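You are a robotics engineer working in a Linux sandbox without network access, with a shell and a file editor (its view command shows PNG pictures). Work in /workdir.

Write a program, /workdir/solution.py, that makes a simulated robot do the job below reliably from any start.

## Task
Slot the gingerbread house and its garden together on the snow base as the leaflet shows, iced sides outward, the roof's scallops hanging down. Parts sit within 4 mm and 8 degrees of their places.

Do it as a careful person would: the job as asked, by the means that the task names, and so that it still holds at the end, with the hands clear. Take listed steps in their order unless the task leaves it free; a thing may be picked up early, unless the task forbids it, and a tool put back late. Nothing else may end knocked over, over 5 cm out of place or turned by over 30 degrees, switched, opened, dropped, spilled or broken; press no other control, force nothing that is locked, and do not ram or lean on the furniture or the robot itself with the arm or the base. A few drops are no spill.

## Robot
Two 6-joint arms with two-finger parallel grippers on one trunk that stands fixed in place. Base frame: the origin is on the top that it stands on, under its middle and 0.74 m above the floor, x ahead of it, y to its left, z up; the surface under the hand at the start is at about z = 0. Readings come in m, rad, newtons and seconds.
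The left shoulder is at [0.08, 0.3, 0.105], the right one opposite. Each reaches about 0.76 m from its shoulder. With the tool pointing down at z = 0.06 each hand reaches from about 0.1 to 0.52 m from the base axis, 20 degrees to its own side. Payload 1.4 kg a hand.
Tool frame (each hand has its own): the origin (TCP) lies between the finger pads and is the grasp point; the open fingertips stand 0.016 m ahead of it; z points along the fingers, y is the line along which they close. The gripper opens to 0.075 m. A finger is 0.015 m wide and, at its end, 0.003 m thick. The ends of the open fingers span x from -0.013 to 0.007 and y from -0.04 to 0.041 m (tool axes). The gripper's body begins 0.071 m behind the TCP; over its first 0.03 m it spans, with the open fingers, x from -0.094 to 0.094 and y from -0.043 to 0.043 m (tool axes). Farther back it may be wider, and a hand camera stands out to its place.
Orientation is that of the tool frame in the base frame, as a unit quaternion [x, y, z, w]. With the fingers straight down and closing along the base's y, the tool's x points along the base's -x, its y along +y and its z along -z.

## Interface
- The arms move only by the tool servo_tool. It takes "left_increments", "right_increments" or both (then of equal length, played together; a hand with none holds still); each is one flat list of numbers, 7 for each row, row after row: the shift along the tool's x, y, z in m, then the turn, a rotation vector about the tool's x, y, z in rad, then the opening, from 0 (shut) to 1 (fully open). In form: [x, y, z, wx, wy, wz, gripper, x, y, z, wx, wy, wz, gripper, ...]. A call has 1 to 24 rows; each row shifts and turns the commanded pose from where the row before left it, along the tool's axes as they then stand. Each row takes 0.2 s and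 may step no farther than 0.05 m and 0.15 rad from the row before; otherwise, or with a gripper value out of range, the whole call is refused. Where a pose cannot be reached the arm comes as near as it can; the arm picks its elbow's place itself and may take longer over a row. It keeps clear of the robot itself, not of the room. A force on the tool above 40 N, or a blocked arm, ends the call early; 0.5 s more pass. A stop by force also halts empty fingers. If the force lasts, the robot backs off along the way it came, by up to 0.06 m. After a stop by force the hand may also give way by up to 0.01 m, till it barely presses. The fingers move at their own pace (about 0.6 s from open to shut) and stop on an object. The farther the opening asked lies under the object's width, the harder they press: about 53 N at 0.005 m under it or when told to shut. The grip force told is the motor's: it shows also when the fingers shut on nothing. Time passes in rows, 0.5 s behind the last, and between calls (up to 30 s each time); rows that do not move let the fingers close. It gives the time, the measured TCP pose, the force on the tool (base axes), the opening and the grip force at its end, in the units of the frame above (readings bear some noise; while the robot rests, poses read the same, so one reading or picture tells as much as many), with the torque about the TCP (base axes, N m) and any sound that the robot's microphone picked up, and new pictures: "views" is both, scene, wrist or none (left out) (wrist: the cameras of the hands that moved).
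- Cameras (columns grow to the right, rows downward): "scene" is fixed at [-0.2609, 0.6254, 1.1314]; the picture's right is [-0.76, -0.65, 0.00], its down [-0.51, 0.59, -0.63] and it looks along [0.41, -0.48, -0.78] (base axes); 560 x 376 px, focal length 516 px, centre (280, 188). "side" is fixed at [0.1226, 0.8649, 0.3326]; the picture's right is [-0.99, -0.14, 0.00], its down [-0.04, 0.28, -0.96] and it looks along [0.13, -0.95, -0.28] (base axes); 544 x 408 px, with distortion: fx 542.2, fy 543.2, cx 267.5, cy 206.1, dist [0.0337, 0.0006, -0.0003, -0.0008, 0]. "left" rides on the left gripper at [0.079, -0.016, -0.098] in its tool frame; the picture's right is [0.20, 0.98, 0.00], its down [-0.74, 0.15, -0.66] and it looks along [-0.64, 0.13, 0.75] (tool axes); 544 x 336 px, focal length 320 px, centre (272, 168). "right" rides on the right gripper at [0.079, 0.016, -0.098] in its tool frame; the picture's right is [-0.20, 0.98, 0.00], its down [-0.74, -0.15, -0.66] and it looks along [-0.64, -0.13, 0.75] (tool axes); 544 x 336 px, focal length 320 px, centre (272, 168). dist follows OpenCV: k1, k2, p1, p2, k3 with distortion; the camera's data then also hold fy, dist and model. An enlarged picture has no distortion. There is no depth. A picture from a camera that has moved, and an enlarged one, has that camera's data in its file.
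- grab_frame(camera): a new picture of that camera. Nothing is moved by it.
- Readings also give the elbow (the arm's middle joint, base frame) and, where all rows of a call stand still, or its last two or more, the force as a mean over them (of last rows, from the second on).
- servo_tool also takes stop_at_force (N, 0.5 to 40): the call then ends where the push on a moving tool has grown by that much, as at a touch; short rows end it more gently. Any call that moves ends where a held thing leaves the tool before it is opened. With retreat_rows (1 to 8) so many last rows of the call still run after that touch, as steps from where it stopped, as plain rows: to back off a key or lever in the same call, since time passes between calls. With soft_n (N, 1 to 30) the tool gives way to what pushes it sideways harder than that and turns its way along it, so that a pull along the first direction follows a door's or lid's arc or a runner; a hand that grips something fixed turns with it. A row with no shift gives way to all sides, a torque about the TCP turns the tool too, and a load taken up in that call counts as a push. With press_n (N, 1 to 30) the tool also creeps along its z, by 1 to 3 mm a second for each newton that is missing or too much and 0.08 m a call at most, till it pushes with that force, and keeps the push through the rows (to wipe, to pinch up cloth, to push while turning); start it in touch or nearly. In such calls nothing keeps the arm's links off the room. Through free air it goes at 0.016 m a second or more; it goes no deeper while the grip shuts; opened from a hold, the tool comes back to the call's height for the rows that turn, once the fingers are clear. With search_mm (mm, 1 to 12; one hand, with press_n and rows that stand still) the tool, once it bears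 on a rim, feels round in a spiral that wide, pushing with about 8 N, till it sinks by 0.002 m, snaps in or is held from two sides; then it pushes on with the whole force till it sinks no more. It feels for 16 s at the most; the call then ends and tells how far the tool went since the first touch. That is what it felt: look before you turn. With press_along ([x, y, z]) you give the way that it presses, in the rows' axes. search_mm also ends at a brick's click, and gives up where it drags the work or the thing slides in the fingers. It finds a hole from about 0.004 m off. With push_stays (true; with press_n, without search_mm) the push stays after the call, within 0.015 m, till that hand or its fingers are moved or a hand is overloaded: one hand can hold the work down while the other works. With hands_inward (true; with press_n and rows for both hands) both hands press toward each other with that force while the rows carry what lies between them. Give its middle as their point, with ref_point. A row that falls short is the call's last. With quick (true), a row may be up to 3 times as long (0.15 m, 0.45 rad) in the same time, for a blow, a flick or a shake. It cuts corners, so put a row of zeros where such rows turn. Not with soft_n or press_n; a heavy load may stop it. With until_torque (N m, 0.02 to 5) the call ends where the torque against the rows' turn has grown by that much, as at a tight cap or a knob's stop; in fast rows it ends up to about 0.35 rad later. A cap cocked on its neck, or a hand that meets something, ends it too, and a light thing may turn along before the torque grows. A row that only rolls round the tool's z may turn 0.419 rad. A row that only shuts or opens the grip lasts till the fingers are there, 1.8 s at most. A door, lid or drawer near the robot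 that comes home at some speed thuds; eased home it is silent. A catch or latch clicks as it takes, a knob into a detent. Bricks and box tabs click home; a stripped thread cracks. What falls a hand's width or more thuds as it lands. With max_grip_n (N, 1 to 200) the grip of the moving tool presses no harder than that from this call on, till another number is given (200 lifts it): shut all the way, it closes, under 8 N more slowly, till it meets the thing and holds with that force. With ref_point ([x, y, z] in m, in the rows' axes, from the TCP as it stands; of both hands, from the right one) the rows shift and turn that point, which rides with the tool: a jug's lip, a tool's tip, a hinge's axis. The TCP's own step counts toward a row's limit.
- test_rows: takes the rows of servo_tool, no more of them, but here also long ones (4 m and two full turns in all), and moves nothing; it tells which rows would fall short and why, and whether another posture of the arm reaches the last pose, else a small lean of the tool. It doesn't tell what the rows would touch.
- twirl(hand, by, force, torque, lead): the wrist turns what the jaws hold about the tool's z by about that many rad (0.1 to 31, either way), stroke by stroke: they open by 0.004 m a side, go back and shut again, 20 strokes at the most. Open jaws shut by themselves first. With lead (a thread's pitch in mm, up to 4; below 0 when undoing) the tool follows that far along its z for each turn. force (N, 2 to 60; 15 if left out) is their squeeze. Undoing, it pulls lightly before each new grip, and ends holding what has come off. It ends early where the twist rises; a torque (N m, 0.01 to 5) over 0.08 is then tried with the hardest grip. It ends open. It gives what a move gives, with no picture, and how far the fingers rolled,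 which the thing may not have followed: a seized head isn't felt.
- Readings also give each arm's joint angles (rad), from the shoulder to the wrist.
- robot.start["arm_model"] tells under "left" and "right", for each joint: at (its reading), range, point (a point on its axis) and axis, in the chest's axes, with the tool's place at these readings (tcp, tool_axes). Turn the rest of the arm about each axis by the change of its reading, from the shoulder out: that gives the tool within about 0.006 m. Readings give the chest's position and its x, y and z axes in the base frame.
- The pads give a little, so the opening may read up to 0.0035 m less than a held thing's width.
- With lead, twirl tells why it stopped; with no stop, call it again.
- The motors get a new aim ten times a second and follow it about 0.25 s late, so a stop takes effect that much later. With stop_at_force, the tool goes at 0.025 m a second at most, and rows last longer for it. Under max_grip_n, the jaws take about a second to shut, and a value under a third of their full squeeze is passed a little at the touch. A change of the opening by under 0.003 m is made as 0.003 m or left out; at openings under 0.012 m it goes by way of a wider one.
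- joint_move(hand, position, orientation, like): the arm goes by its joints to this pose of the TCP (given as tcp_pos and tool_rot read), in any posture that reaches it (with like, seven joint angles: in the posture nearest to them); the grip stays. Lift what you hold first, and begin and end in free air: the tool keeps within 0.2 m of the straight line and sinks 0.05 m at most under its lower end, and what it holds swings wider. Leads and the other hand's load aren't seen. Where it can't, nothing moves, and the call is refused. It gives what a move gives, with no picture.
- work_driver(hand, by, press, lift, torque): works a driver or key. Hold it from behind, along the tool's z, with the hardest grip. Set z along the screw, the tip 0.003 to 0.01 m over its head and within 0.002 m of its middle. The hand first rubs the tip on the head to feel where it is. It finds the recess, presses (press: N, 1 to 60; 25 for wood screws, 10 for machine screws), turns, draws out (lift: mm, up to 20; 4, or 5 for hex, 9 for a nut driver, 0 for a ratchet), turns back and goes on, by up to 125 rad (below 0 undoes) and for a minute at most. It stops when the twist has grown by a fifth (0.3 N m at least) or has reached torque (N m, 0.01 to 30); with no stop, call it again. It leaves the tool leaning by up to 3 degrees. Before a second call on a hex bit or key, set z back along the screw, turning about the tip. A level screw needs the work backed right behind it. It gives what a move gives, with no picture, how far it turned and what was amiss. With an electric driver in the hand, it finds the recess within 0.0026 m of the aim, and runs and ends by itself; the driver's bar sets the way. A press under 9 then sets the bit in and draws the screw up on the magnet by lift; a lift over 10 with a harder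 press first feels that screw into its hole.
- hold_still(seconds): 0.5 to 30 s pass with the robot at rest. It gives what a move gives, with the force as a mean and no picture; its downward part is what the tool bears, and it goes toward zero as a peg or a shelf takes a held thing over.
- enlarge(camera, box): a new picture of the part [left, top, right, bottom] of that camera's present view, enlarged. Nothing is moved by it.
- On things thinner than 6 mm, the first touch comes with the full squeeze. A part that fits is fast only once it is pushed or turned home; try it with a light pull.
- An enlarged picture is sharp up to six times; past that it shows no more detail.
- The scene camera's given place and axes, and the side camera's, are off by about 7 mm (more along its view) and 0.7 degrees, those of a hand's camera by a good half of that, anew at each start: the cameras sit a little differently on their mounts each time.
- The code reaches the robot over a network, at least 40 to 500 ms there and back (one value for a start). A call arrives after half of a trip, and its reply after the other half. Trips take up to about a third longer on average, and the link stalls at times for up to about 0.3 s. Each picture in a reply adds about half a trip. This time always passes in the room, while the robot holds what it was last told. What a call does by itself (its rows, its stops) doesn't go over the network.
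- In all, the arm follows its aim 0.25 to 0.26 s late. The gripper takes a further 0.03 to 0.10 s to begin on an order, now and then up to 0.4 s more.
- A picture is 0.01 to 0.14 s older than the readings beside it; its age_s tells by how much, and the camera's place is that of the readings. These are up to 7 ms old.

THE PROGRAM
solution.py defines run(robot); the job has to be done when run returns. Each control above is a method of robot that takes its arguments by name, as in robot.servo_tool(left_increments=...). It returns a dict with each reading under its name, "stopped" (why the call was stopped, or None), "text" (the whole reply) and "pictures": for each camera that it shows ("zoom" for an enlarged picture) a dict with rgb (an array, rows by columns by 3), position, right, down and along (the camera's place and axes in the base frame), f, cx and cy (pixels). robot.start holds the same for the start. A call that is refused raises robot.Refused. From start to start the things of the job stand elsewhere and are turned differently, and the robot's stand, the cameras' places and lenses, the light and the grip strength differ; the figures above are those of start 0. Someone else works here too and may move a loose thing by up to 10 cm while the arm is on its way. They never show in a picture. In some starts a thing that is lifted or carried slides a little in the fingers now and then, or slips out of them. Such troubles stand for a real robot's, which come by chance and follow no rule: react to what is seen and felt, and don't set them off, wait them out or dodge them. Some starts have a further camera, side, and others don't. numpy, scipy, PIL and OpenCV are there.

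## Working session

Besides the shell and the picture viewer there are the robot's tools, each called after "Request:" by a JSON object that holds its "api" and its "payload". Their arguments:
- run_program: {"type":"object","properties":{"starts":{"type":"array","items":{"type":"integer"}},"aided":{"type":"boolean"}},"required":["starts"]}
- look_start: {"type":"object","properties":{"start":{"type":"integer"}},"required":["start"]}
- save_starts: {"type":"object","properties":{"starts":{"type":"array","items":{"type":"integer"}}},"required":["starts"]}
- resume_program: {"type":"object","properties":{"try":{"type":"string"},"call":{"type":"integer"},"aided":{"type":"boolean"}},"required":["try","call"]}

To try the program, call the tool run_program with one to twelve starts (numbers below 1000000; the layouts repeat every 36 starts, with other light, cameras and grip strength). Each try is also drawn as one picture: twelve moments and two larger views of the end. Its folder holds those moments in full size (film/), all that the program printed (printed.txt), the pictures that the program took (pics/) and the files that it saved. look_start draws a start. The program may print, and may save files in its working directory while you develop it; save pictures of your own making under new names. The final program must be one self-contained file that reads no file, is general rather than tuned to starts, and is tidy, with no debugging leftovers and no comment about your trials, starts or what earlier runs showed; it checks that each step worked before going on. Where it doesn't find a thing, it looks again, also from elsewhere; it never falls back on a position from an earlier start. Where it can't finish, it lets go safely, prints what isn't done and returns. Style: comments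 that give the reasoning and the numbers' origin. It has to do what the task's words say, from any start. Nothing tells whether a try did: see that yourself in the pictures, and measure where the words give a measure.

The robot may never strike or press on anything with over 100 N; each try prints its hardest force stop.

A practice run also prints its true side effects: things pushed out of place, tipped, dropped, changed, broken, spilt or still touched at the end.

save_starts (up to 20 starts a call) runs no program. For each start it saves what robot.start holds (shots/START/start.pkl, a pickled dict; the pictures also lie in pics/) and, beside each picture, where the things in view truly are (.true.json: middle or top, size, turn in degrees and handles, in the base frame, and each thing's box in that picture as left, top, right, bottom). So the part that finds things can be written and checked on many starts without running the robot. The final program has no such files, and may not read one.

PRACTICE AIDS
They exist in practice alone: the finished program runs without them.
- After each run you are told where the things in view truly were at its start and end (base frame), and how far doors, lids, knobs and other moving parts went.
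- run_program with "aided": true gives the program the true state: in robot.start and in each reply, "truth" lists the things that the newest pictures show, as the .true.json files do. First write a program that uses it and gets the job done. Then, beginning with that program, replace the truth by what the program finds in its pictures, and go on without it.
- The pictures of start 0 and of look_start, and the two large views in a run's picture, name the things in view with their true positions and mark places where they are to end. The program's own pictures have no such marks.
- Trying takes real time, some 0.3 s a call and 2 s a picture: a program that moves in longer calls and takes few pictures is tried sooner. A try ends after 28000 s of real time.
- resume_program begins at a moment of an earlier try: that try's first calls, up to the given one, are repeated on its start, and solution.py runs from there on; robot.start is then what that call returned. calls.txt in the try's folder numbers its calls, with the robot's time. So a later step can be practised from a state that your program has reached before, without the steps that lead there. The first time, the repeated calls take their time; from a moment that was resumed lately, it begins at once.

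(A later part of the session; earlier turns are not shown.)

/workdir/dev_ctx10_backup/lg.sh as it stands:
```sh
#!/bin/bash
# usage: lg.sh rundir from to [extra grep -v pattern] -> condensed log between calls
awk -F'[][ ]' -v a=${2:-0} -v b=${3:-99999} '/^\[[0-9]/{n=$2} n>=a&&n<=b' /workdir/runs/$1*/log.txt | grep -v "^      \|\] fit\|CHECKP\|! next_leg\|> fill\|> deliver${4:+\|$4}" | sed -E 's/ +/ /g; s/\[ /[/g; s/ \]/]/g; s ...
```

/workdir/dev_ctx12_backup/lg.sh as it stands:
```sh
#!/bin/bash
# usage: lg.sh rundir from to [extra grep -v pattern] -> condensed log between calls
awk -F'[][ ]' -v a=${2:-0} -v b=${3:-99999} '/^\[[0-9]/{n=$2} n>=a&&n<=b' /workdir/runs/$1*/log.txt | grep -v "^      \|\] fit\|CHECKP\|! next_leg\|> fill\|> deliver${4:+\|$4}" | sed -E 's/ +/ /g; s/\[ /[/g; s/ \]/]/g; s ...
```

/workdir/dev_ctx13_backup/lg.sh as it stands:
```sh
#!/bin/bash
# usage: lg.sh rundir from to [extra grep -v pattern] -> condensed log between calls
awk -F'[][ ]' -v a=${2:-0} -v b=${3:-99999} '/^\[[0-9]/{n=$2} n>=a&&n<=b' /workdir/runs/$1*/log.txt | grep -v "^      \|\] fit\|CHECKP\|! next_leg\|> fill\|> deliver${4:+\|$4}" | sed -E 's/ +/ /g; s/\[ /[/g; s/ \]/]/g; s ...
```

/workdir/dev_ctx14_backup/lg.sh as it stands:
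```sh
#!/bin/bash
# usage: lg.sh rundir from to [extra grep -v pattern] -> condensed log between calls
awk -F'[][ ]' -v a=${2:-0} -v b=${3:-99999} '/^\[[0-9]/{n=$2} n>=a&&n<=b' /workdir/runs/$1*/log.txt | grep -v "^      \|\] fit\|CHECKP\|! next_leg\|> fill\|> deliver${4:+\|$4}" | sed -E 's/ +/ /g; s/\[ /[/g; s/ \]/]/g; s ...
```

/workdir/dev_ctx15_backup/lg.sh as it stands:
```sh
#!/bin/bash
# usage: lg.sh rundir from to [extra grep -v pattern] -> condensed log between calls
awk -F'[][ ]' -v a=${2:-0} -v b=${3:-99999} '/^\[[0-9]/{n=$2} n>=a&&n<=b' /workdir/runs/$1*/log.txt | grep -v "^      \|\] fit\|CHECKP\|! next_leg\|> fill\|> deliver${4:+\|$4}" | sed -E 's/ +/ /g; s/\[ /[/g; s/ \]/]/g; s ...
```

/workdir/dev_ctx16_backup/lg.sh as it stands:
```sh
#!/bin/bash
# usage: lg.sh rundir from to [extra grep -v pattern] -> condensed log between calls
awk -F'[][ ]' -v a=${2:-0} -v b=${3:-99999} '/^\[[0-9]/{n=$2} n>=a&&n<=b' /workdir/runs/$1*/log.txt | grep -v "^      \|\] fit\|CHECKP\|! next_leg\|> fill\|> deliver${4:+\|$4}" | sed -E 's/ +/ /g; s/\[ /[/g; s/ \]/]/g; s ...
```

Request:
{"api": "run_program", "payload": {"starts": [76,80,46,47,48,53]}}

```text
start 76: the program ran to its end; ended at 2085 s after 1159 calls; force stops 0; side effects: none; picture: runs/068_start76/film.png
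truly, at the start (base frame, m): gingerbread side wall middle [0.24, 0.25, 0.047], turned -90.0 degrees; gingerbread side wall middle [0.31, 0.25, 0.047], turned -90.0 degrees; gingerbread door gable middle [0.4, -0.2, 0.071], turned -90.0 degrees; gingerbread window gable middle [0.475, -0.2, 0.071], turned -90.0 degrees; gingerbread roof panel middle [0.39, 0.25, 0.045], turned -90.0 degrees; gingerbread roof panel middle [0.465, 0.25, 0.045], turned -90.0 degrees; gingerbread ridge strip middle [0.3, 0.392, 0.026], turned -90.0 degrees; gingerbread chimney middle [0.276, -0.197, 0.027], turned 73.0 degrees; gumdrop middle [0.372, -0.219, 0.02], turned -154.0 degrees; peppermint stick middle [0.385, -0.345, 0.042], turned -90.0 degrees; gingerbread fence middle [0.24, -0.155, 0.03], turned -90.0 degrees; gumdrop middle [0.291, -0.29, 0.02], turned -116.0 degrees; peppermint stick middle [0.455, -0.345, 0.042], turned -90.0 degrees; gingerbread fence middle [0.24, -0.245, 0.03], turned -90.0 degrees; gingerbread fir tree middle [0.32, -0.155, 0.05], turned -90.0 degrees; gingerbread man middle [0.32, -0.24, 0.047], turned -90.0 degrees
truly, at the end (base frame, m): gingerbread side wall middle [0.394, -0.019, 0.052], turned 0.0 degrees; gingerbread side wall middle [0.394, 0.071, 0.052], turned 180.0 degrees; gingerbread door gable middle [0.342, 0.026, 0.086], turned -90.0 degrees; gingerbread window gable middle [0.446, 0.026, 0.086], turned 90.0 degrees; gingerbread roof panel middle [0.395, 0.067, 0.106], turned 180.0 degrees; gingerbread roof panel middle [0.395, -0.015, 0.106], turned 0.0 degrees; gingerbread ridge strip middle [0.394, 0.027, 0.14], turned -90.0 degrees; gingerbread chimney middle [0.394, 0.027, 0.159], turned 90.0 degrees; gumdrop middle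 [0.363, 0.027, 0.152], turned -91.0 degrees; peppermint stick middle [0.302, 0.051, 0.047], turned -15.0 degrees; gingerbread fence middle [0.238, -0.035, 0.035], turned -90.0 degrees; gumdrop middle [0.425, 0.026, 0.152], turned -107.0 degrees; peppermint stick middle [0.302, -0.001, 0.047], turned -177.0 degrees; gingerbread fence middle [0.238, 0.085, 0.035], turned -90.0 degrees; gingerbread fir tree middle [0.288, 0.097, 0.055], turned -90.0 degrees; gingerbread man middle [0.288, -0.047, 0.052], turned -90.0 degrees
The house and its garden stand.

start 80: the program ran to its end; ended at 1925 s after 1041 calls; force stops 0; side effects: none; picture: runs/068_start80/film.png
truly, at the start (base frame, m): gingerbread side wall middle [0.24, 0.25, 0.047], turned -90.0 degrees; gingerbread side wall middle [0.31, 0.25, 0.047], turned -90.0 degrees; gingerbread door gable middle [0.4, -0.2, 0.071], turned -90.0 degrees; gingerbread window gable middle [0.475, -0.2, 0.071], turned -90.0 degrees; gingerbread roof panel middle [0.39, 0.25, 0.045], turned -90.0 degrees; gingerbread roof panel middle [0.465, 0.25, 0.045], turned -90.0 degrees; gingerbread ridge strip middle [0.3, 0.392, 0.026], turned -90.0 degrees; gingerbread chimney middle [0.352, -0.333, 0.027], turned -174.0 degrees; gumdrop middle [0.27, -0.346, 0.02], turned 71.0 degrees; peppermint stick middle [0.385, -0.345, 0.042], turned -90.0 degrees; gingerbread fence middle [0.24, -0.155, 0.03], turned -90.0 degrees; gumdrop middle [0.213, -0.317, 0.02], turned -94.0 degrees; peppermint stick middle [0.455, -0.345, 0.042], turned -90.0 degrees; gingerbread fence middle [0.24, -0.245, 0.03], turned -90.0 degrees; gingerbread fir tree middle [0.32, -0.155, 0.05], turned -90.0 degrees; gingerbread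 man middle [0.32, -0.24, 0.047], turned -90.0 degrees
truly, at the end (base frame, m): gingerbread side wall middle [0.394, -0.019, 0.052], turned 0.0 degrees; gingerbread side wall middle [0.394, 0.071, 0.052], turned -180.0 degrees; gingerbread door gable middle [0.342, 0.026, 0.086], turned -90.0 degrees; gingerbread window gable middle [0.446, 0.026, 0.086], turned 90.0 degrees; gingerbread roof panel middle [0.395, 0.067, 0.106], turned -180.0 degrees; gingerbread roof panel middle [0.394, -0.015, 0.106], turned 0.0 degrees; gingerbread ridge strip middle [0.394, 0.027, 0.14], turned -90.0 degrees; gingerbread chimney middle [0.394, 0.027, 0.159], turned -180.0 degrees; gumdrop middle [0.363, 0.027, 0.152], turned -64.0 degrees; peppermint stick middle [0.302, 0.05, 0.047], turned -15.0 degrees; gingerbread fence middle [0.238, -0.035, 0.035], turned -90.0 degrees; gumdrop middle [0.425, 0.027, 0.152], turned -42.0 degrees; peppermint stick middle [0.301, -0.002, 0.047], turned 165.0 degrees; gingerbread fence middle [0.238, 0.084, 0.035], turned -90.0 degrees; gingerbread fir tree middle [0.287, 0.096, 0.055], turned -90.0 degrees; gingerbread man middle [0.288, -0.048, 0.052], turned -90.0 degrees
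The house and its garden stand.

start 46: the program ran to its end; ended at 2829 s after 1461 calls; force stops 0; side effects: none; picture: runs/068_start46/film.png
truly, at the start (base frame, m): gingerbread side wall middle [0.24, 0.25, 0.047], turned -90.0 degrees; gingerbread side wall middle [0.31, 0.25, 0.047], turned -90.0 degrees; gingerbread door gable middle [0.4, -0.2, 0.071], turned -90.0 degrees; gingerbread window gable middle [0.475, -0.2, 0.071], turned -90.0 degrees; gingerbread roof panel middle [0.39, 0.25, 0.045], turned -90.0 degrees; gingerbread roof panel middle [0.465, 0.25, 0.045], turned -90.0 degrees; gingerbread ridge strip middle [0.3, 0.392, 0.026], turned -90.0 degrees; gingerbread chimney middle [0.373, -0.315, 0.027], turned -102.0 degrees; gumdrop middle [0.358, -0.27, 0.02], turned -3.0 degrees; peppermint stick middle [0.385, -0.345, 0.042], turned -90.0 degrees; gingerbread fence middle [0.24, -0.155, 0.03], turned -90.0 degrees; gumdrop middle [0.376, -0.378, 0.02], turned 3.0 degrees; peppermint stick middle [0.455, -0.345, 0.042], turned -90.0 degrees; gingerbread fence middle [0.24, -0.245, 0.03], turned -90.0 degrees; gingerbread fir tree middle [0.32, -0.155, 0.05], turned -90.0 degrees; gingerbread man middle [0.32, -0.24, 0.047], turned -90.0 degrees
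truly, at the end (base frame, m): gingerbread side wall middle [0.394, -0.019, 0.052], turned 0.0 degrees; gingerbread side wall middle [0.395, 0.071, 0.052], turned 180.0 degrees; gingerbread door gable middle [0.342, 0.026, 0.086], turned -90.0 degrees; gingerbread window gable middle [0.446, 0.026, 0.086], turned 90.0 degrees; gingerbread roof panel middle [0.395, -0.015, 0.106], turned 0.0 degrees; gingerbread roof panel middle [0.394, 0.067, 0.106], turned 180.0 degrees; gingerbread ridge strip middle [0.394, 0.027, 0.14], turned -90.0 degrees; gingerbread chimney middle [0.394, 0.026, 0.159], turned 0.0 degrees; gumdrop middle [0.364, 0.027, 0.152], turned 88.0 degrees; peppermint stick middle [0.302, 0.05, 0.047], turned -15.0 degrees; gingerbread fence middle [0.237, 0.085, 0.035], turned -90.0 degrees; gumdrop middle [0.426, 0.026, 0.152], turned -151.0 degrees; peppermint stick middle [0.302, -0.001, 0.047], turned -178.0 degrees; gingerbread fence middle [0.238, -0.035, 0.035], turned -90.0 degrees; gingerbread fir tree middle [0.288, 0.097, 0.055], turned -90.0 degrees; gingerbread man middle [0.287, -0.047, 0.052], turned -90.0 degrees
left roof: the hand is held up
right stick: the stick is not where it should be
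right stick: no part was found that a hand can take there
right stick: no part was found that a hand can take there
right stick: no part was found that a hand can take there
right stick: no part was found that a hand can take there
Not done: right stick

start 47: the program ran to its end; ended at 2419 s after 1262 calls; force stops 0; side effects: none; picture: runs/068_start47/film.png
truly, at the start (base frame, m): gingerbread side wall middle [0.24, 0.25, 0.047], turned -90.0 degrees; gingerbread side wall middle [0.31, 0.25, 0.047], turned -90.0 degrees; gingerbread door gable middle [0.4, -0.2, 0.071], turned -90.0 degrees; gingerbread window gable middle [0.475, -0.2, 0.071], turned -90.0 degrees; gingerbread roof panel middle [0.39, 0.25, 0.045], turned -90.0 degrees; gingerbread roof panel middle [0.465, 0.25, 0.045], turned -90.0 degrees; gingerbread ridge strip middle [0.3, 0.392, 0.026], turned -90.0 degrees; gingerbread chimney middle [0.405, -0.424, 0.01], turned 173.0 degrees; gumdrop middle [0.486, -0.404, 0.011], turned -45.0 degrees; peppermint stick middle [0.385, -0.345, 0.042], turned -90.0 degrees; gingerbread fence middle [0.24, -0.155, 0.03], turned -90.0 degrees; gumdrop middle [0.271, -0.27, 0.02], turned 141.0 degrees; peppermint stick middle [0.455, -0.345, 0.042], turned -90.0 degrees; gingerbread fence middle [0.24, -0.245, 0.03], turned -90.0 degrees; gingerbread fir tree middle [0.32, -0.155, 0.05], turned -90.0 degrees; gingerbread man middle [0.32, -0.24, 0.047], turned -90.0 degrees
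truly, at the end (base frame, m): gingerbread side wall middle [0.395, -0.02, 0.052], turned 0.0 degrees; gingerbread side wall middle [0.395, 0.07, 0.052], turned 180.0 degrees; gingerbread door gable middle [0.343, 0.026, 0.086], turned -90.0 degrees; gingerbread window gable middle [0.447, 0.026, 0.086], turned 90.0 degrees; gingerbread roof panel middle [0.394, 0.067, 0.106], turned -180.0 degrees; gingerbread roof panel middle [0.395, -0.015, 0.106], turned 0.0 degrees; gingerbread ridge strip middle [0.395, 0.025, 0.14], turned -90.0 degrees; gingerbread chimney middle [0.395, 0.025, 0.159], turned 1.0 degrees; gumdrop middle [0.364, 0.025, 0.152], turned -72.0 degrees; peppermint stick middle [0.302, 0.05, 0.047], turned -15.0 degrees; gingerbread fence middle [0.238, 0.085, 0.035], turned -90.0 degrees; gumdrop middle [0.426, 0.025, 0.152], turned 47.0 degrees; peppermint stick middle [0.302, -0.001, 0.047], turned -180.0 degrees; gingerbread fence middle [0.237, -0.036, 0.035], turned -90.0 degrees; gingerbread fir tree middle [0.288, 0.097, 0.055], turned -90.0 degrees; gingerbread man middle [0.287, -0.047, 0.052], turned -90.0 degrees
The house and its garden stand.

start 48: the program ran to its end; ended at 1800 s after 1082 calls; force stops 0; side effects: none; picture: runs/068_start48/film.png
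truly, at the start (base frame, m): gingerbread side wall middle [0.24, 0.25, 0.047], turned -90.0 degrees; gingerbread side wall middle [0.31, 0.25, 0.047], turned -90.0 degrees; gingerbread door gable middle [0.4, -0.2, 0.071], turned -90.0 degrees; gingerbread window gable middle [0.475, -0.2, 0.071], turned -90.0 degrees; gingerbread roof panel middle [0.39, 0.25, 0.045], turned -90.0 degrees; gingerbread roof panel middle [0.465, 0.25, 0.045], turned -90.0 degrees; gingerbread ridge strip middle [0.3, 0.392, 0.026], turned -90.0 degrees; gingerbread chimney middle [0.281, -0.342, 0.027], turned -105.0 degrees; gumdrop middle [0.471, -0.39, 0.02], turned -65.0 degrees; peppermint stick middle [0.385, -0.345, 0.042], turned -90.0 degrees; gingerbread fence middle [0.24, -0.155, 0.03], turned -90.0 degrees; gumdrop middle [0.319, -0.344, 0.02], turned 156.0 degrees; peppermint stick middle [0.455, -0.345, 0.042], turned -90.0 degrees; gingerbread fence middle [0.24, -0.245, 0.03], turned -90.0 degrees; gingerbread fir tree middle [0.32, -0.155, 0.05], turned -90.0 degrees; gingerbread man middle [0.32, -0.24, 0.047], turned -90.0 degrees
truly, at the end (base frame, m): gingerbread side wall middle [0.394, -0.02, 0.052], turned 0.0 degrees; gingerbread side wall middle [0.394, 0.07, 0.052], turned 180.0 degrees; gingerbread door gable middle [0.342, 0.025, 0.086], turned -90.0 degrees; gingerbread window gable middle [0.446, 0.025, 0.086], turned 90.0 degrees; gingerbread roof panel middle [0.394, 0.066, 0.106], turned 180.0 degrees; gingerbread roof panel middle [0.394, -0.016, 0.106], turned 0.0 degrees; gingerbread ridge strip middle [0.394, 0.026, 0.14], turned -90.0 degrees; gingerbread chimney middle [0.394, 0.026, 0.159], turned -179.0 degrees; gumdrop middle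 [0.363, 0.026, 0.152], turned -12.0 degrees; peppermint stick middle [0.302, 0.051, 0.047], turned -149.0 degrees; gingerbread fence middle [0.238, -0.035, 0.035], turned -90.0 degrees; gumdrop middle [0.425, 0.026, 0.152], turned 144.0 degrees; peppermint stick middle [0.301, -0.001, 0.047], turned 172.0 degrees; gingerbread fence middle [0.238, 0.085, 0.035], turned -90.0 degrees; gingerbread fir tree middle [0.287, 0.097, 0.055], turned -90.0 degrees; gingerbread man middle [0.288, -0.047, 0.052], turned -90.0 degrees
The house and its garden stand.

start 53: the program ran to its end; ended at 1964 s after 1217 calls; force stops 0; side effects: none; picture: runs/068_start53/film.png
truly, at the start (base frame, m): gingerbread side wall middle [0.24, 0.3, 0.047], turned -90.0 degrees; gingerbread side wall middle [0.31, 0.3, 0.047], turned -90.0 degrees; gingerbread door gable middle [0.4, -0.15, 0.071], turned -90.0 degrees; gingerbread window gable middle [0.475, -0.15, 0.071], turned -90.0 degrees; gingerbread roof panel middle [0.39, 0.3, 0.045], turned -90.0 degrees; gingerbread roof panel middle [0.465, 0.3, 0.045], turned -90.0 degrees; gingerbread ridge strip middle [0.3, 0.442, 0.026], turned -90.0 degrees; gingerbread chimney middle [0.396, -0.339, 0.027], turned -163.0 degrees; gumdrop middle [0.498, -0.283, 0.02], turned -23.0 degrees; peppermint stick middle [0.385, -0.295, 0.042], turned -90.0 degrees; gingerbread fence middle [0.24, -0.105, 0.03], turned -90.0 degrees; gumdrop middle [0.361, -0.086, 0.02], turned -42.0 degrees; peppermint stick middle [0.455, -0.295, 0.042], turned -90.0 degrees; gingerbread fence middle [0.24, -0.195, 0.03], turned -90.0 degrees; gingerbread fir tree middle [0.32, -0.105, 0.05], turned -90.0 degrees; gingerbread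 man middle [0.32, -0.19, 0.047], turned -90.0 degrees
truly, at the end (base frame, m): gingerbread side wall middle [0.395, 0.03, 0.052], turned 0.0 degrees; gingerbread side wall middle [0.395, 0.12, 0.052], turned 180.0 degrees; gingerbread door gable middle [0.342, 0.076, 0.086], turned -90.0 degrees; gingerbread window gable middle [0.446, 0.076, 0.086], turned 90.0 degrees; gingerbread roof panel middle [0.393, 0.117, 0.106], turned -180.0 degrees; gingerbread roof panel middle [0.393, 0.035, 0.106], turned 0.0 degrees; gingerbread ridge strip middle [0.395, 0.076, 0.14], turned -91.0 degrees; gingerbread chimney middle [0.395, 0.076, 0.159], turned 180.0 degrees; gumdrop middle [0.365, 0.076, 0.152], turned 42.0 degrees; peppermint stick middle [0.302, 0.049, 0.047], turned -180.0 degrees; gingerbread fence middle [0.238, 0.134, 0.035], turned -90.0 degrees; gumdrop middle [0.426, 0.075, 0.152], turned -171.0 degrees; peppermint stick middle [0.302, 0.101, 0.047], turned -175.0 degrees; gingerbread fence middle [0.238, 0.014, 0.035], turned -90.0 degrees; gingerbread fir tree middle [0.288, 0.147, 0.055], turned -90.0 degrees; gingerbread man middle [0.288, 0.003, 0.052], turned -90.0 degrees
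The house and its garden stand.
```

```bash
cd /workdir/runs; for d in 068_*; do echo "== $d"; grep -E "PRINT|REPLY|  ! |WARN|REGAIN|SLIDEMISS|SEATJUMP|> confirm|straighten|CAP|END" $d/log.txt | cut -c1-170 | head -32; done
```

```text
== 068_start46
[194 391] SLIDEMISS 4.6 right None [-6.1 -0.7 -1.4]
[200 398] SLIDEMISS 4.4 right window [-5.3  0.8 -3.2]
[210 433] SLIDEMISS 6.5 right window [3.6 7.1 1.3]
[265 531] SLIDEMISS 5.6 left window [ 4.7 -1.4  0.5]
[340 647] SLIDEMISS 4.8 right door [4.8 2.1 1.4]
[437 845] SLIDEMISS 7.1 right None [-2.9 -7.  -0.7]
[437 845]   ! take Stopped ['the hand is held up'] 
[439 848] PRINT left roof: the hand is held up
[465 933] SLIDEMISS 5.5 left roof [ 5.7 -0.5  1.1]
[496 979] SLIDEMISS 4.4 left None [0.  0.6 0.7]
[624 1181] SLIDEMISS 5.6 left ridge [ 3.9 -3.7  1.1]
[706 1343] SLIDEMISS 6.3 left None [-2.6  7.1 -0.5]
[716 1353] SLIDEMISS 4.4 left gumdrop [-1.1  0.4 -2.7]
[772 1455] SLIDEMISS 5.6 left gumdrop [ 4.  -4.4  1.3]
[907 1686] SLIDEMISS 5.1 left None [-2.8  6.1 -1.4]
[958 1773]   > confirm (9) chimney [394.8  25.9 140.6] [-1.  -0.6  0.3] 
[1080 1993]   ! confirm Lost ['stick'] 
[1080 1993]   ! inspect Lost ['stick'] 
[1080 1993] PRINT right stick: the stick is not where it should be
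[1086 2001] WARN Gimbal lock detected. Setting third angle to zero since it is not possible to uniquely determine all angles. 1715
[1092 2009] WARN Gimbal lock detected. Setting third angle to zero since it is not possible to uniquely determine all angles. 1719
[1092 2010] WARN Gimbal lock detected. Setting third angle to zero since it is not possible to uniquely determine all angles. 1720
[1153 2182] PRINT right stick: no part was found that a hand can take there
[1395 2686]   > straighten (0) ridge [394.2  26.7 133.2] [-0.1  0.   0.2] False
[1395 2694] PRINT right stick: no part was found that a hand can take there
[1414 2732]   > straighten (0) ridge [394.2  26.6 133.3] [-0.1 -0.1  0.3] False
[1414 2740] PRINT right stick: no part was found that a hand can take there
[1443 2794]   > confirm (9) back gumdrop [425.2  26.3 141.4] [-0.4  1.1  0.2] 
[1443 2795]   > straighten (0) ridge [394.   26.7 133.4] [-0.1 -0.1  0.2] False
[1443 2802] PRINT right stick: no part was found that a hand can take there
[1461 2842] PRINT Not done: right stick
[1461 2842] END cpu 515
== 068_start47
[50 113] WARN Gimbal lock detected. Setting third angle to zero since it is not possible to uniquely determine all angles. 1715
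[64 180] WARN Gimbal lock detected. Setting third angle to zero since it is not possible to uniquely determine all angles. 1719
[175 390] SLIDEMISS 5.8 left wall [ 3.4 -4.6 -0.1]
[288 595] SLIDEMISS 4.0 right window [-6.1  1.7 -2.2]
[296 614] SLIDEMISS 5.4 right window [6.2 3.1 1.9]
[324 662] SLIDEMISS 4.4 right window [5.4 2.8 1.7]
[376 761] SLIDEMISS 4.3 right door [5.9 3.2 2.6]
[402 809] SLIDEMISS 4.4 right door [4.8 3.  1.9]
[514 1055] SLIDEMISS 5.3 right roof [-0.4  1.   1.5]
[562 1158] SLIDEMISS 4.8 left roof [ 5.2 -1.3 -0.2]
[858 1727] SLIDEMISS 6.7 right chimney [1.  0.8 2.4]
[1125 2213]   > confirm (10) man [288.2 -48.2  17.2] [-0.1 -0.8  0. ] 
[1159 2466] SLIDEMISS 5.8 right fence [ 1.3 -0.6  1.2]
[1259 2658]   > straighten (0) ridge [394.5  23.9 133. ] [-0.1 -0.1  0. ] False
[1262 2665] PRINT The house and its garden stand.
[1262 2665] END cpu 447
== 068_start48
[240 485] SLIDEMISS 4.9 right window [5.7 2.8 2.5]
[273 534] SLIDEMISS 4.1 right window [5.5 2.9 0.9]
[306 594] SLIDEMISS 5.4 right door [4.1 3.4 1.7]
[324 623] SLIDEMISS 4.1 right door [4.6 3.6 2.1]
[409 812] SLIDEMISS 5.9 right None [-2.5 -7.  -1.7]
[419 823] SLIDEMISS 7.3 right roof [ 0.  -1.1 -4. ]
[427 843] REGAIN 71 right [ -2.1   0.4   0.1 -10.3  -3.7   6. ] q [ 0.8  0.1  2.1 -0.1  1.7  1. ]
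[428 846] SLIDEMISS 4.8 right roof [-3.1 -2.7 -1.8]
[479 944] SLIDEMISS 4.5 left roof [-0.3  0.   1.2]
[526 1006] SLIDEMISS 4.0 left ridge [ 4.1 -2.8  2.1]
[695 1282] SLIDEMISS 5.2 left None [-2.6  7.1 -1.1]
[712 1305] SLIDEMISS 4.5 left chimney [-5.4  2.8 -4.5]
[744 1357]   > confirm (10) chimney [393.2  24.6 140.8] [-1.4  1.   0.1] 
[1079 2019]   > straighten (0) ridge [393.9  25.5 133.1] [ 0.4 -0.  -0.3] False
[1082 2026] PRINT The house and its garden stand.
[1082 2026] END cpu 317
== 068_start53
[52 109] WARN Gimbal lock detected. Setting third angle to zero since it is not possible to uniquely determine all angles. 1715
[197 373] SLIDEMISS 5.4 right None [-0.1 -0.7  0.1]
[204 384] SLIDEMISS 5.5 right window [-6.3  0.7 -2.5]
[213 412] SLIDEMISS 9.5 right window [2.9 8.9 1.6]
[268 501] SLIDEMISS 5.7 left window [ 5.3 -1.2  1.7]
[287 525] SLIDEMISS 4.1 left window [ 4.6 -0.2 -1. ]
[331 580] SLIDEMISS 6.3 left None [-4.1  5.1 -1.3]
[340 587] SLIDEMISS 6.9 left door [-5.5  6.4 -2.6]
[488 869] SLIDEMISS 4.4 left roof [ 0.3 -0.7  1.5]
[672 1173] SLIDEMISS 4.2 right None [0.4 0.  1.2]
[815 1386]   > confirm (11) chimney [397.8  25.5 141.7] [-0.8  0.3 -0.4] 
[885 1516]   > confirm (11) left stick [302.   50.7  17.1] [ 0.2  0.1 -0. ] 
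[1052 1791]   > confirm (9) man [289.1 -48.5  17.1] [-0.9 -1.9 -0.9] 
[1197 2096]   > straighten (20) ridge [395.4  26.2 134.1] [ 0.3  0.1 -0.1] True
[1214 2123]   > straighten (0) ridge [395.5  25.9 133.8] [ 0.2 -0.2 -0.5] False
[1217 2129] PRINT The house and its garden stand.
[1217 2129] END cpu 360
== 068_start76
[154 343] SLIDEMISS 4.3 left wall [ 4.7 -6.   1.1]
[193 409] SLIDEMISS 4.5 right window [-6.9  0.2 -2.7]
[203 442] SLIDEMISS 5.5 right window [3.1 6.8 0.8]
[260 543] SLIDEMISS 4.3 left window [ 5.  -1.5  1.4]
[285 579] SLIDEMISS 4.7 left window [ 5.3 -0.9  0.7]
[299 602] SLIDEMISS 4.5 left window [ 1.3 -0.3 -2.4]
[350 694] SLIDEMISS 5.7 right door [3.9 2.3 1.5]
[455 900] SLIDEMISS 5.1 right None [-1.7 -6.  -1.2]
[464 911] SLIDEMISS 8.1 right roof [-0.3 -0.3 -3.3]
[582 1106] SLIDEMISS 5.2 left ridge [ 4.7 -4.3  2.6]
[621 1186] SLIDEMISS 4.4 right None [-0.9 -6.9  9. ]
[1034 1942]   > confirm (10) man [288.1 -47.6  17.1] [-0.1 -0.6 -0.1] 
[1156 2203]   > straighten (0) ridge [393.6  26.1 133.2] [-0.  -0.2 -0.1] False
[1159 2209] PRINT The house and its garden stand.
[1159 2209] END cpu 311
== 068_start80
[174 362] SLIDEMISS 4.0 right window [-6.5 -0.5 -3.1]
[238 494] SLIDEMISS 8.0 left window [ 5.7 -1.7  0.3]
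[410 827] SLIDEMISS 4.9 right None [-1.8 -6.1 -1.7]
[418 838] SLIDEMISS 8.2 right roof [ 0.6 -0.3 -2.5]
[523 1010] SLIDEMISS 4.6 left ridge [ 4.  -3.8  1.2]
[578 1134] SLIDEMISS 4.6 right gumdrop [2.8 4.7 2.3]
[916 1773]   > confirm (11) man [287.8 -48.5  17. ] [-0.4  0.1  0.6] 
[1038 2059]   > confirm (8) back gumdrop [425.4  26.2 141.4] [-0.2 -1.   0.1] 
[1038 2062]   > straighten (0) ridge [394.6  26.2 133.4] [ 0.1 -0.2  0.1] False
[1041 2069] PRINT The house and its garden stand.
[1041 2069] END cpu 311
```

```bash
cd /workdir/dev; ./lg.sh 068_start46 1040 1153 | cut -c1-200 | head -70
```

```text
1042 > look (3) r tips [-1.2 -0.4 21.9 -1.2 -0.4 21.9] rot [-0.7 0.1 0.9] F6.8 f[-0.5 -0.4 -0.5] 0.61
1042 > bring (12) r tips [-1.2 -0.4 21.9 -1.2 -0.4 21.9] rot [-0.7 0.1 0.9] F6.8 f[-0.5 -0.4 -0.5] 
1044 settle (1) [0.2 -0.4 -1. 1.4 1.4 -2.3] (0.002, 3)
1048 > look (3) r tips [-0.1 -1. 15.8 -0.1 -1. 15.8] rot [-0.2 0.1 -0.1] F6.8 f[0.2 0.1 0.1] 0.45
1053 > look (3) r tips [0.9 1.1 15.7 0.9 1.1 15.7] rot [0.2 -0.1 -0.1] F6.9 f[1.1 0.6 0.1] 0.67
1057 > dip (1) r tips [-0.2 -0.5 4.8 -0.2 -0.5 4.8] rot [-1.2 0.7 -0.2] F6.9 f[-0.1 -1.1 0.4] 
1060 > look (3) r tips [-0.4 -0.3 5.1 -0.4 -0.3 5.1] rot [-1.2 0.8 -0.2] F6.9 f[-0.1 -1.1 0.4] 0.85
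1061 > dip (1) r tips [-0.5 -1.1 0.1 -0.5 -1.1 0.1] rot [-1.8 1.1 -0.2] F6.8 f[-1.4 -2.7 2.8] 
1064 > look (3) r tips [-0.4 -1.1 0.3 -0.4 -1.1 0.3] rot [-1.7 1.1 -0.2] F6.8 f[-1.4 -2.7 2.8] 0.79
1064 > insert (22) r tips [-0.4 -1.1 0.3 -0.4 -1.1 0.3] rot [-1.7 1.1 -0.2] F6.8 f[-1.4 -2.7 2.8] True
1080 polish 166 stick 0.24 x2 [302. -1. 17.] [0. 0. 0.]
1080 > likeness (0) stick [302. -1. 17.] [0. 0. 0.] -0.06
1080 polish 167 stick 0.24 x2 [302. -1. 17.] [0. 0. 0.]
1080 > likeness (0) stick [302. -1. 17.] [0. 0. 0.] -0.06
1080 polish 168 stick 0.16 x2 [302. -1. 20.] [17.2 0. 0.]
1080 > likeness (0) stick [302. -1. 20.] [17.2 0. 0.] -0.28
1080 polish 169 stick 0.14 x2 [302. -1. 20.] [12.3 12.1 1.3]
1080 > likeness (0) stick [302. -1. 20.] [12.3 12.1 1.3] -0.17
1080 polish 170 stick 0.12 x2 [302. -1. 20.] [0. 17.2 0.]
1080 > likeness (0) stick [302. -1. 20.] [0. 17.2 0.] -0.06
1080 polish 171 stick 0.20 x2 [302. -1. 20.] [-12.3 12.1 -1.3]
1080 > likeness (0) stick [302. -1. 20.] [-12.3 12.1 -1.3] -0.12
1080 polish 172 stick 0.24 x2 [302. -1. 20.] [-17.2 0. 0.]
1080 > likeness (0) stick [302. -1. 20.] [-17.2 0. 0.] -0.12
1080 polish 173 stick 0.12 x2 [302. -1. 20.] [-12.3 -12.1 1.3]
1080 > likeness (0) stick [302. -1. 20.] [-12.3 -12.1 1.3] -0.00
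1080 polish 174 stick 0.14 x2 [302. -1. 20.] [-0. -17.2 0.]
1080 > likeness (0) stick [302. -1. 20.] [-0. -17.2 0.] -0.03
1080 polish 175 stick 0.15 x2 [302. -1. 20.] [12.3 -12.1 -1.3]
1080 > likeness (0) stick [302. -1. 20.] [12.3 -12.1 -1.3] -0.15
1080 > likeness (0) stick [302. -1. 17.] [0. 0. 0.] -0.06
1080 ! confirm Lost ['stick'] 
1080 ! inspect Lost ['stick'] 
1080 PRINT right stick: the stick is not where it should be
1086 WARN Gimbal lock detected. Setting third angle to zero since it is not possible to uniquely determine all angles. 1715
1086 > spot (0) stick 0.45 [281.2 -99.3 13.9] [173.9 90. 0.]
1092 WARN Gimbal lock detected. Setting third angle to zero since it is not possible to uniquely determine all angles. 1719
1092 > spot (0) stick 0.61 [282.3 -102.2 13.9] [-179.4 90. 0.]
1092 WARN Gimbal lock detected. Setting third angle to zero since it is not possible to uniquely determine all angles. 1720
1092 polish 180 stick 0.00 x2 [282.3 -102.2 13.9] [-179.4 90. 0.]
1092 > spot (0) stick 0.55 [206.4 -96.7 13.9] [8.4 90. 0.]
1098 > spot (0) stick 0.59 [294.8 -99.9 13.9] [175.9 90. 0.]
1098 polish 183 stick 0.00 x2 [294.8 -99.9 13.9] [175.9 90. 0.]
1098 > spot (0) stick 0.60 [296.9 -89.7 13.9] [161.3 90. 0.]
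1104 > spot (0) stick 0.66 [296.1 -90.5 13.9] [163.3 90. 0.]
1104 polish 186 stick 0.07 x2 [296.1 -90.5 13.9] [163.3 90. 0.]
1104 > spot (0) stick 0.59 [298.9 -129.5 13.9] [-150.9 90. 0.]
1110 > spot (0) stick 0.64 [245.3 -90.9 14.] [139.4 -90. 0.]
1110 polish 189 stick 0.01 x2 [245.3 -90.9 14.] [139.4 -90. 0.]
1110 > spot (0) stick 0.55 [267.7 -100.1 13.9] [57.8 90. 0.]
1116 > spot (0) stick 0.54 [277. -98.9 13.9] [69.9 90. 0.]
1116 polish 192 stick 0.04 x2 [277. -98.9 13.9] [69.9 90. 0.]
1116 > spot (0) stick 0.48 [281.6 -110.7 14.] [109.8 -90. 0.]
1122 > spot (0) stick 0.53 [282.5 -109.3 13.9] [76.4 90. 0.]
1122 polish 195 stick 0.00 x2 [282.5 -109.3 13.9] [76.4 90. 0.]
1122 > find (42) stick [302. -1. 17.] [0. 0. 0.] False
1128 > spot (0) stick 0.48 [346.4 -301.1 13.9] [-175.1 90. 0.]
1134 > spot (0) stick 0.55 [278. -292.8 13.9] [12.5 90. 0.]
1134 polish 200 stick 0.00 x2 [278. -292.8 13.9] [12.5 90. 0.]
1134 > spot (0) stick 0.53 [271.2 -295.4 13.9] [5.7 90. 0.]
1140 > spot (0) stick 0.53 [277.6 -291.2 13.9] [14.3 90. 0.]
1140 polish 203 stick 0.00 x2 [277.6 -291.2 13.9] [14.3 90. 0.]
1140 > spot (0) stick 0.62 [278. -375.3 13.9] [-178.4 90. 0.]
1147 > spot (0) stick 0.64 [276.2 -374.3 13.9] [178.6 90. 0.]
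1147 polish 206 stick 0.06 x2 [276.2 -374.3 13.9] [178.6 90. 0.]
1147 > spot (0) stick 0.61 [293.7 -377.8 13.9] [-173.7 90. 0.]
1153 > spot (0) stick 0.66 [276.1 -374.7 13.9] [179.6 90. 0.]
1153 polish 209 stick 0.49 x2 [272.9 -379.1 14.] [171.1 90. -8.2]
1153 > find (31) stick [272.9 -379.1 14.] [171.1 90. -8.2] True
1153 > next_leg (73) right stick 
```

```bash
cd /workdir/dev; grep -n -A3 "fit 16[2-5] " /workdir/runs/068_start46/log.txt | cut -c1-220 | head -14; python3 -c "
import cv2,numpy as np
d='/workdir/runs/068_start46/'
a=[cv2.imread(d+'f%03d.jpg'%n) for n in (166,209)]
W=max(i.shape[1] for i in a)
cv2.imwrite('/tmp/o.png',np.vstack([np.pad(i,((0,0),(0,W-i.shape[1]),(0,0))) for i in a]))"
```

```text
774:[1064 1965] fit 162 0.6s x1 share 0.79 | right f320 0.77 d[ 0.2 -0.2 -0.   2.8 -0.5  2.5] | left f968 0.59 d[-0.1  0.   0.   0.3  0.2  0.3] | left f320 0.80 d[-0.1  0.   0.   0.3  0.2  0.3]
775-      stick 0.79 at [301.9  -1.9  17.4] [-1.6  1.  -0.3] sd [0.2 0.4 0.8 6.5 7.8 4.2] seat d[ 0.2 -0.  -0.2 -0.  -0.7  0. ]
776-[1064 1965]   > look (3) r tips [-0.4 -1.1  0.3 -0.4 -1.1  0.3] rot [-1.7  1.1 -0.2] F6.8 f[-1.4 -2.7  2.8] 0.79
777-[1064 1965]   > insert (22) r tips [-0.4 -1.1  0.3 -0.4 -1.1  0.3] rot [-1.7  1.1 -0.2] F6.8 f[-1.4 -2.7  2.8] True
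--
779:[1070 1975] fit 163 3.1s x2 share 0.35 | right f320 0.77 d[ 0.5  0.2  0.2 -1.9  0.4  2.5] | left f968 0.59 d[-0.  -0.   0.   0.3  0.2  0.2] | left f320 0.77 d[-0.  -0.   0.   0.3  0.2  0.2]
780-      stick 0.33 at [302.  -1.  17.] [0. 0. 0.] sd [ 0.3  0.9  0.2 21.9  8.2 30. ]
781:[1076 1984] fit 164 0.1s x1 share 0.00 | right f320 0.76 d[-0.2  0.1  0.1 -1.6 -0.4 -0.7]
782:[1080 1990] fit 165 0.1s x1 share 0.00 | right f320 0.77 d[ 0.1 -0.2  0.1  1.4 -0.2  0.2]
783-[1080 1990] polish 166 stick 0.24 x2 [302.  -1.  17.] [0. 0. 0.]
784-[1080 1990]   > likeness (0) stick [302.  -1.  17.] [0. 0. 0.] -0.06
785-[1080 1991] polish 167 stick 0.24 x2 [302.  -1.  17.] [0. 0. 0.]
```

View /tmp/o.png

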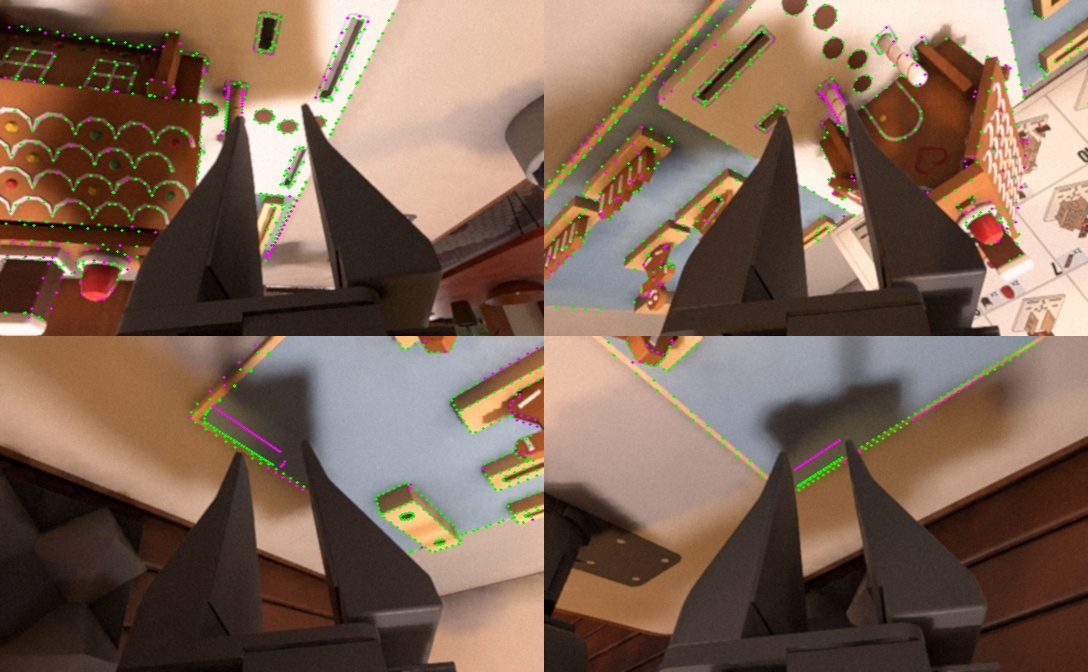

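```bash
cd /workdir/runs; for d in 06[1-8]_*; do grep -B1 -E "! (confirm|approach) Lost" $d/log.txt | grep likeness | sed "s/^/$d /" | awk '{print $1,$2,$7,$8,$9,$10,$11,$NF}'; done | head -50; echo; grep -h "> find" 06[1-8]_*/log.txt -B1 | grep polish | awk '{print $5,$6}' | sort | awk '{a[$1]=a[$1]" "$2} END{for(k in a) print k,a[k]}' | cut -c1-600
```

```text
061_start14 [605 gumdrop [ 281.9 -368.7 9.2] -0.43
061_start17 [530 gumdrop [ 361.3 -136. 8.4] -0.42
061_start3 [759 chimney [ 367.9 -223.1 8.6] -0.35
061_start3 [1158 stick [298.5 -4.6 10.8] [-13. -0.07
064_start0 [771 chimney [ 291.1 -402.7 9.9] -0.06
066_start38 [704 gumdrop [ 286.8 -248. 9. 0.06
066_start38 [792 gumdrop [ 288.2 -248. 9. -0.12
066_start38 [812 gumdrop [ 288.1 -247.3 9.5] -0.10
066_start41 [792 gumdrop [ 292.8 -240.2 9. 0.10
066_start41 [935 gumdrop [ 236.7 -340.1 8.9] 0.03
066_start42 [680 chimney [ 452.4 -310.1 9. -0.37
066_start42 [876 stick [302. -1. 17.] [0. -0.12
066_start42 [1209 gumdrop [364. 25. 141.3] [0. -0.64
066_start42 [1508 gumdrop [429. 16.2 145.4] [-41.3 0.00
066_start42 [1535 gumdrop [425.3 23.2 141.3] [ -0.08
066_start42 [1560 gumdrop [425.4 23. 141.3] [ -0.04
066_start42 [1585 gumdrop [425.5 23.5 141.3] [ -0.04
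066_start42 [1608 gumdrop [425.7 24.3 141.3] [ -0.04
066_start42 [1807 chimney [398.9 12.7 140.6] [0.4 0.07
066_start42 [1981 ridge [395. 24.8 133.3] [0. -0.20
066_start43 [635 gumdrop [ 235.3 -339.1 9. 0.01
066_start43 [662 gumdrop [ 276. -183.2 9. -0.49
066_start43 [734 gumdrop [ 235.3 -339. 9. -0.48
067_start40 [647 gumdrop [ 292.8 -287.6 9. -0.01
067_start40 [674 gumdrop [ 292.8 -287.6 9. -0.01
067_start40 [699 gumdrop [ 292.6 -287.4 9.1] -0.02
068_start46 [1080 stick [302. -1. 17.] [0. -0.06

fence  0.58
chimney  0.00 0.09 0.15 0.55 0.55 0.55 0.57 0.60 0.60 0.61 0.61 0.64 0.64 0.65 0.65 0.65 0.68 0.68 0.68 0.68 0.69 0.70 0.73 0.73 0.75 0.76 0.76 0.77 0.78 0.80 0.81 0.82 0.84 0.84 0.85 0.87
stick  0.00 0.02 0.04 0.18 0.24 0.46 0.49 0.57 0.61
gumdrop  0.47 0.55 0.57 0.59 0.61 0.62 0.63 0.64 0.64 0.64 0.65 0.65 0.65 0.66 0.66 0.67 0.67 0.68 0.69 0.69 0.71 0.73 0.73 0.73 0.73 0.73 0.74 0.74 0.74 0.75 0.75 0.76 0.77 0.77 0.77 0.77 0.77 0.77 0.78 0.79 0.79 0.79 0.79 0.80 0.80 0.81 0.82 0.82 0.82 0.82 0.82 0.83 0.83 0.84 0.84 0.84 0.84 0.84 0.85 0.85 0.86 0.86 0.87 0.87 0.87 0.87 0.88 0.88 0.88 0.88 0.89 0.90 0.90 0.90 0.91 0.91 0.92 0.92 0.93 0.94
```

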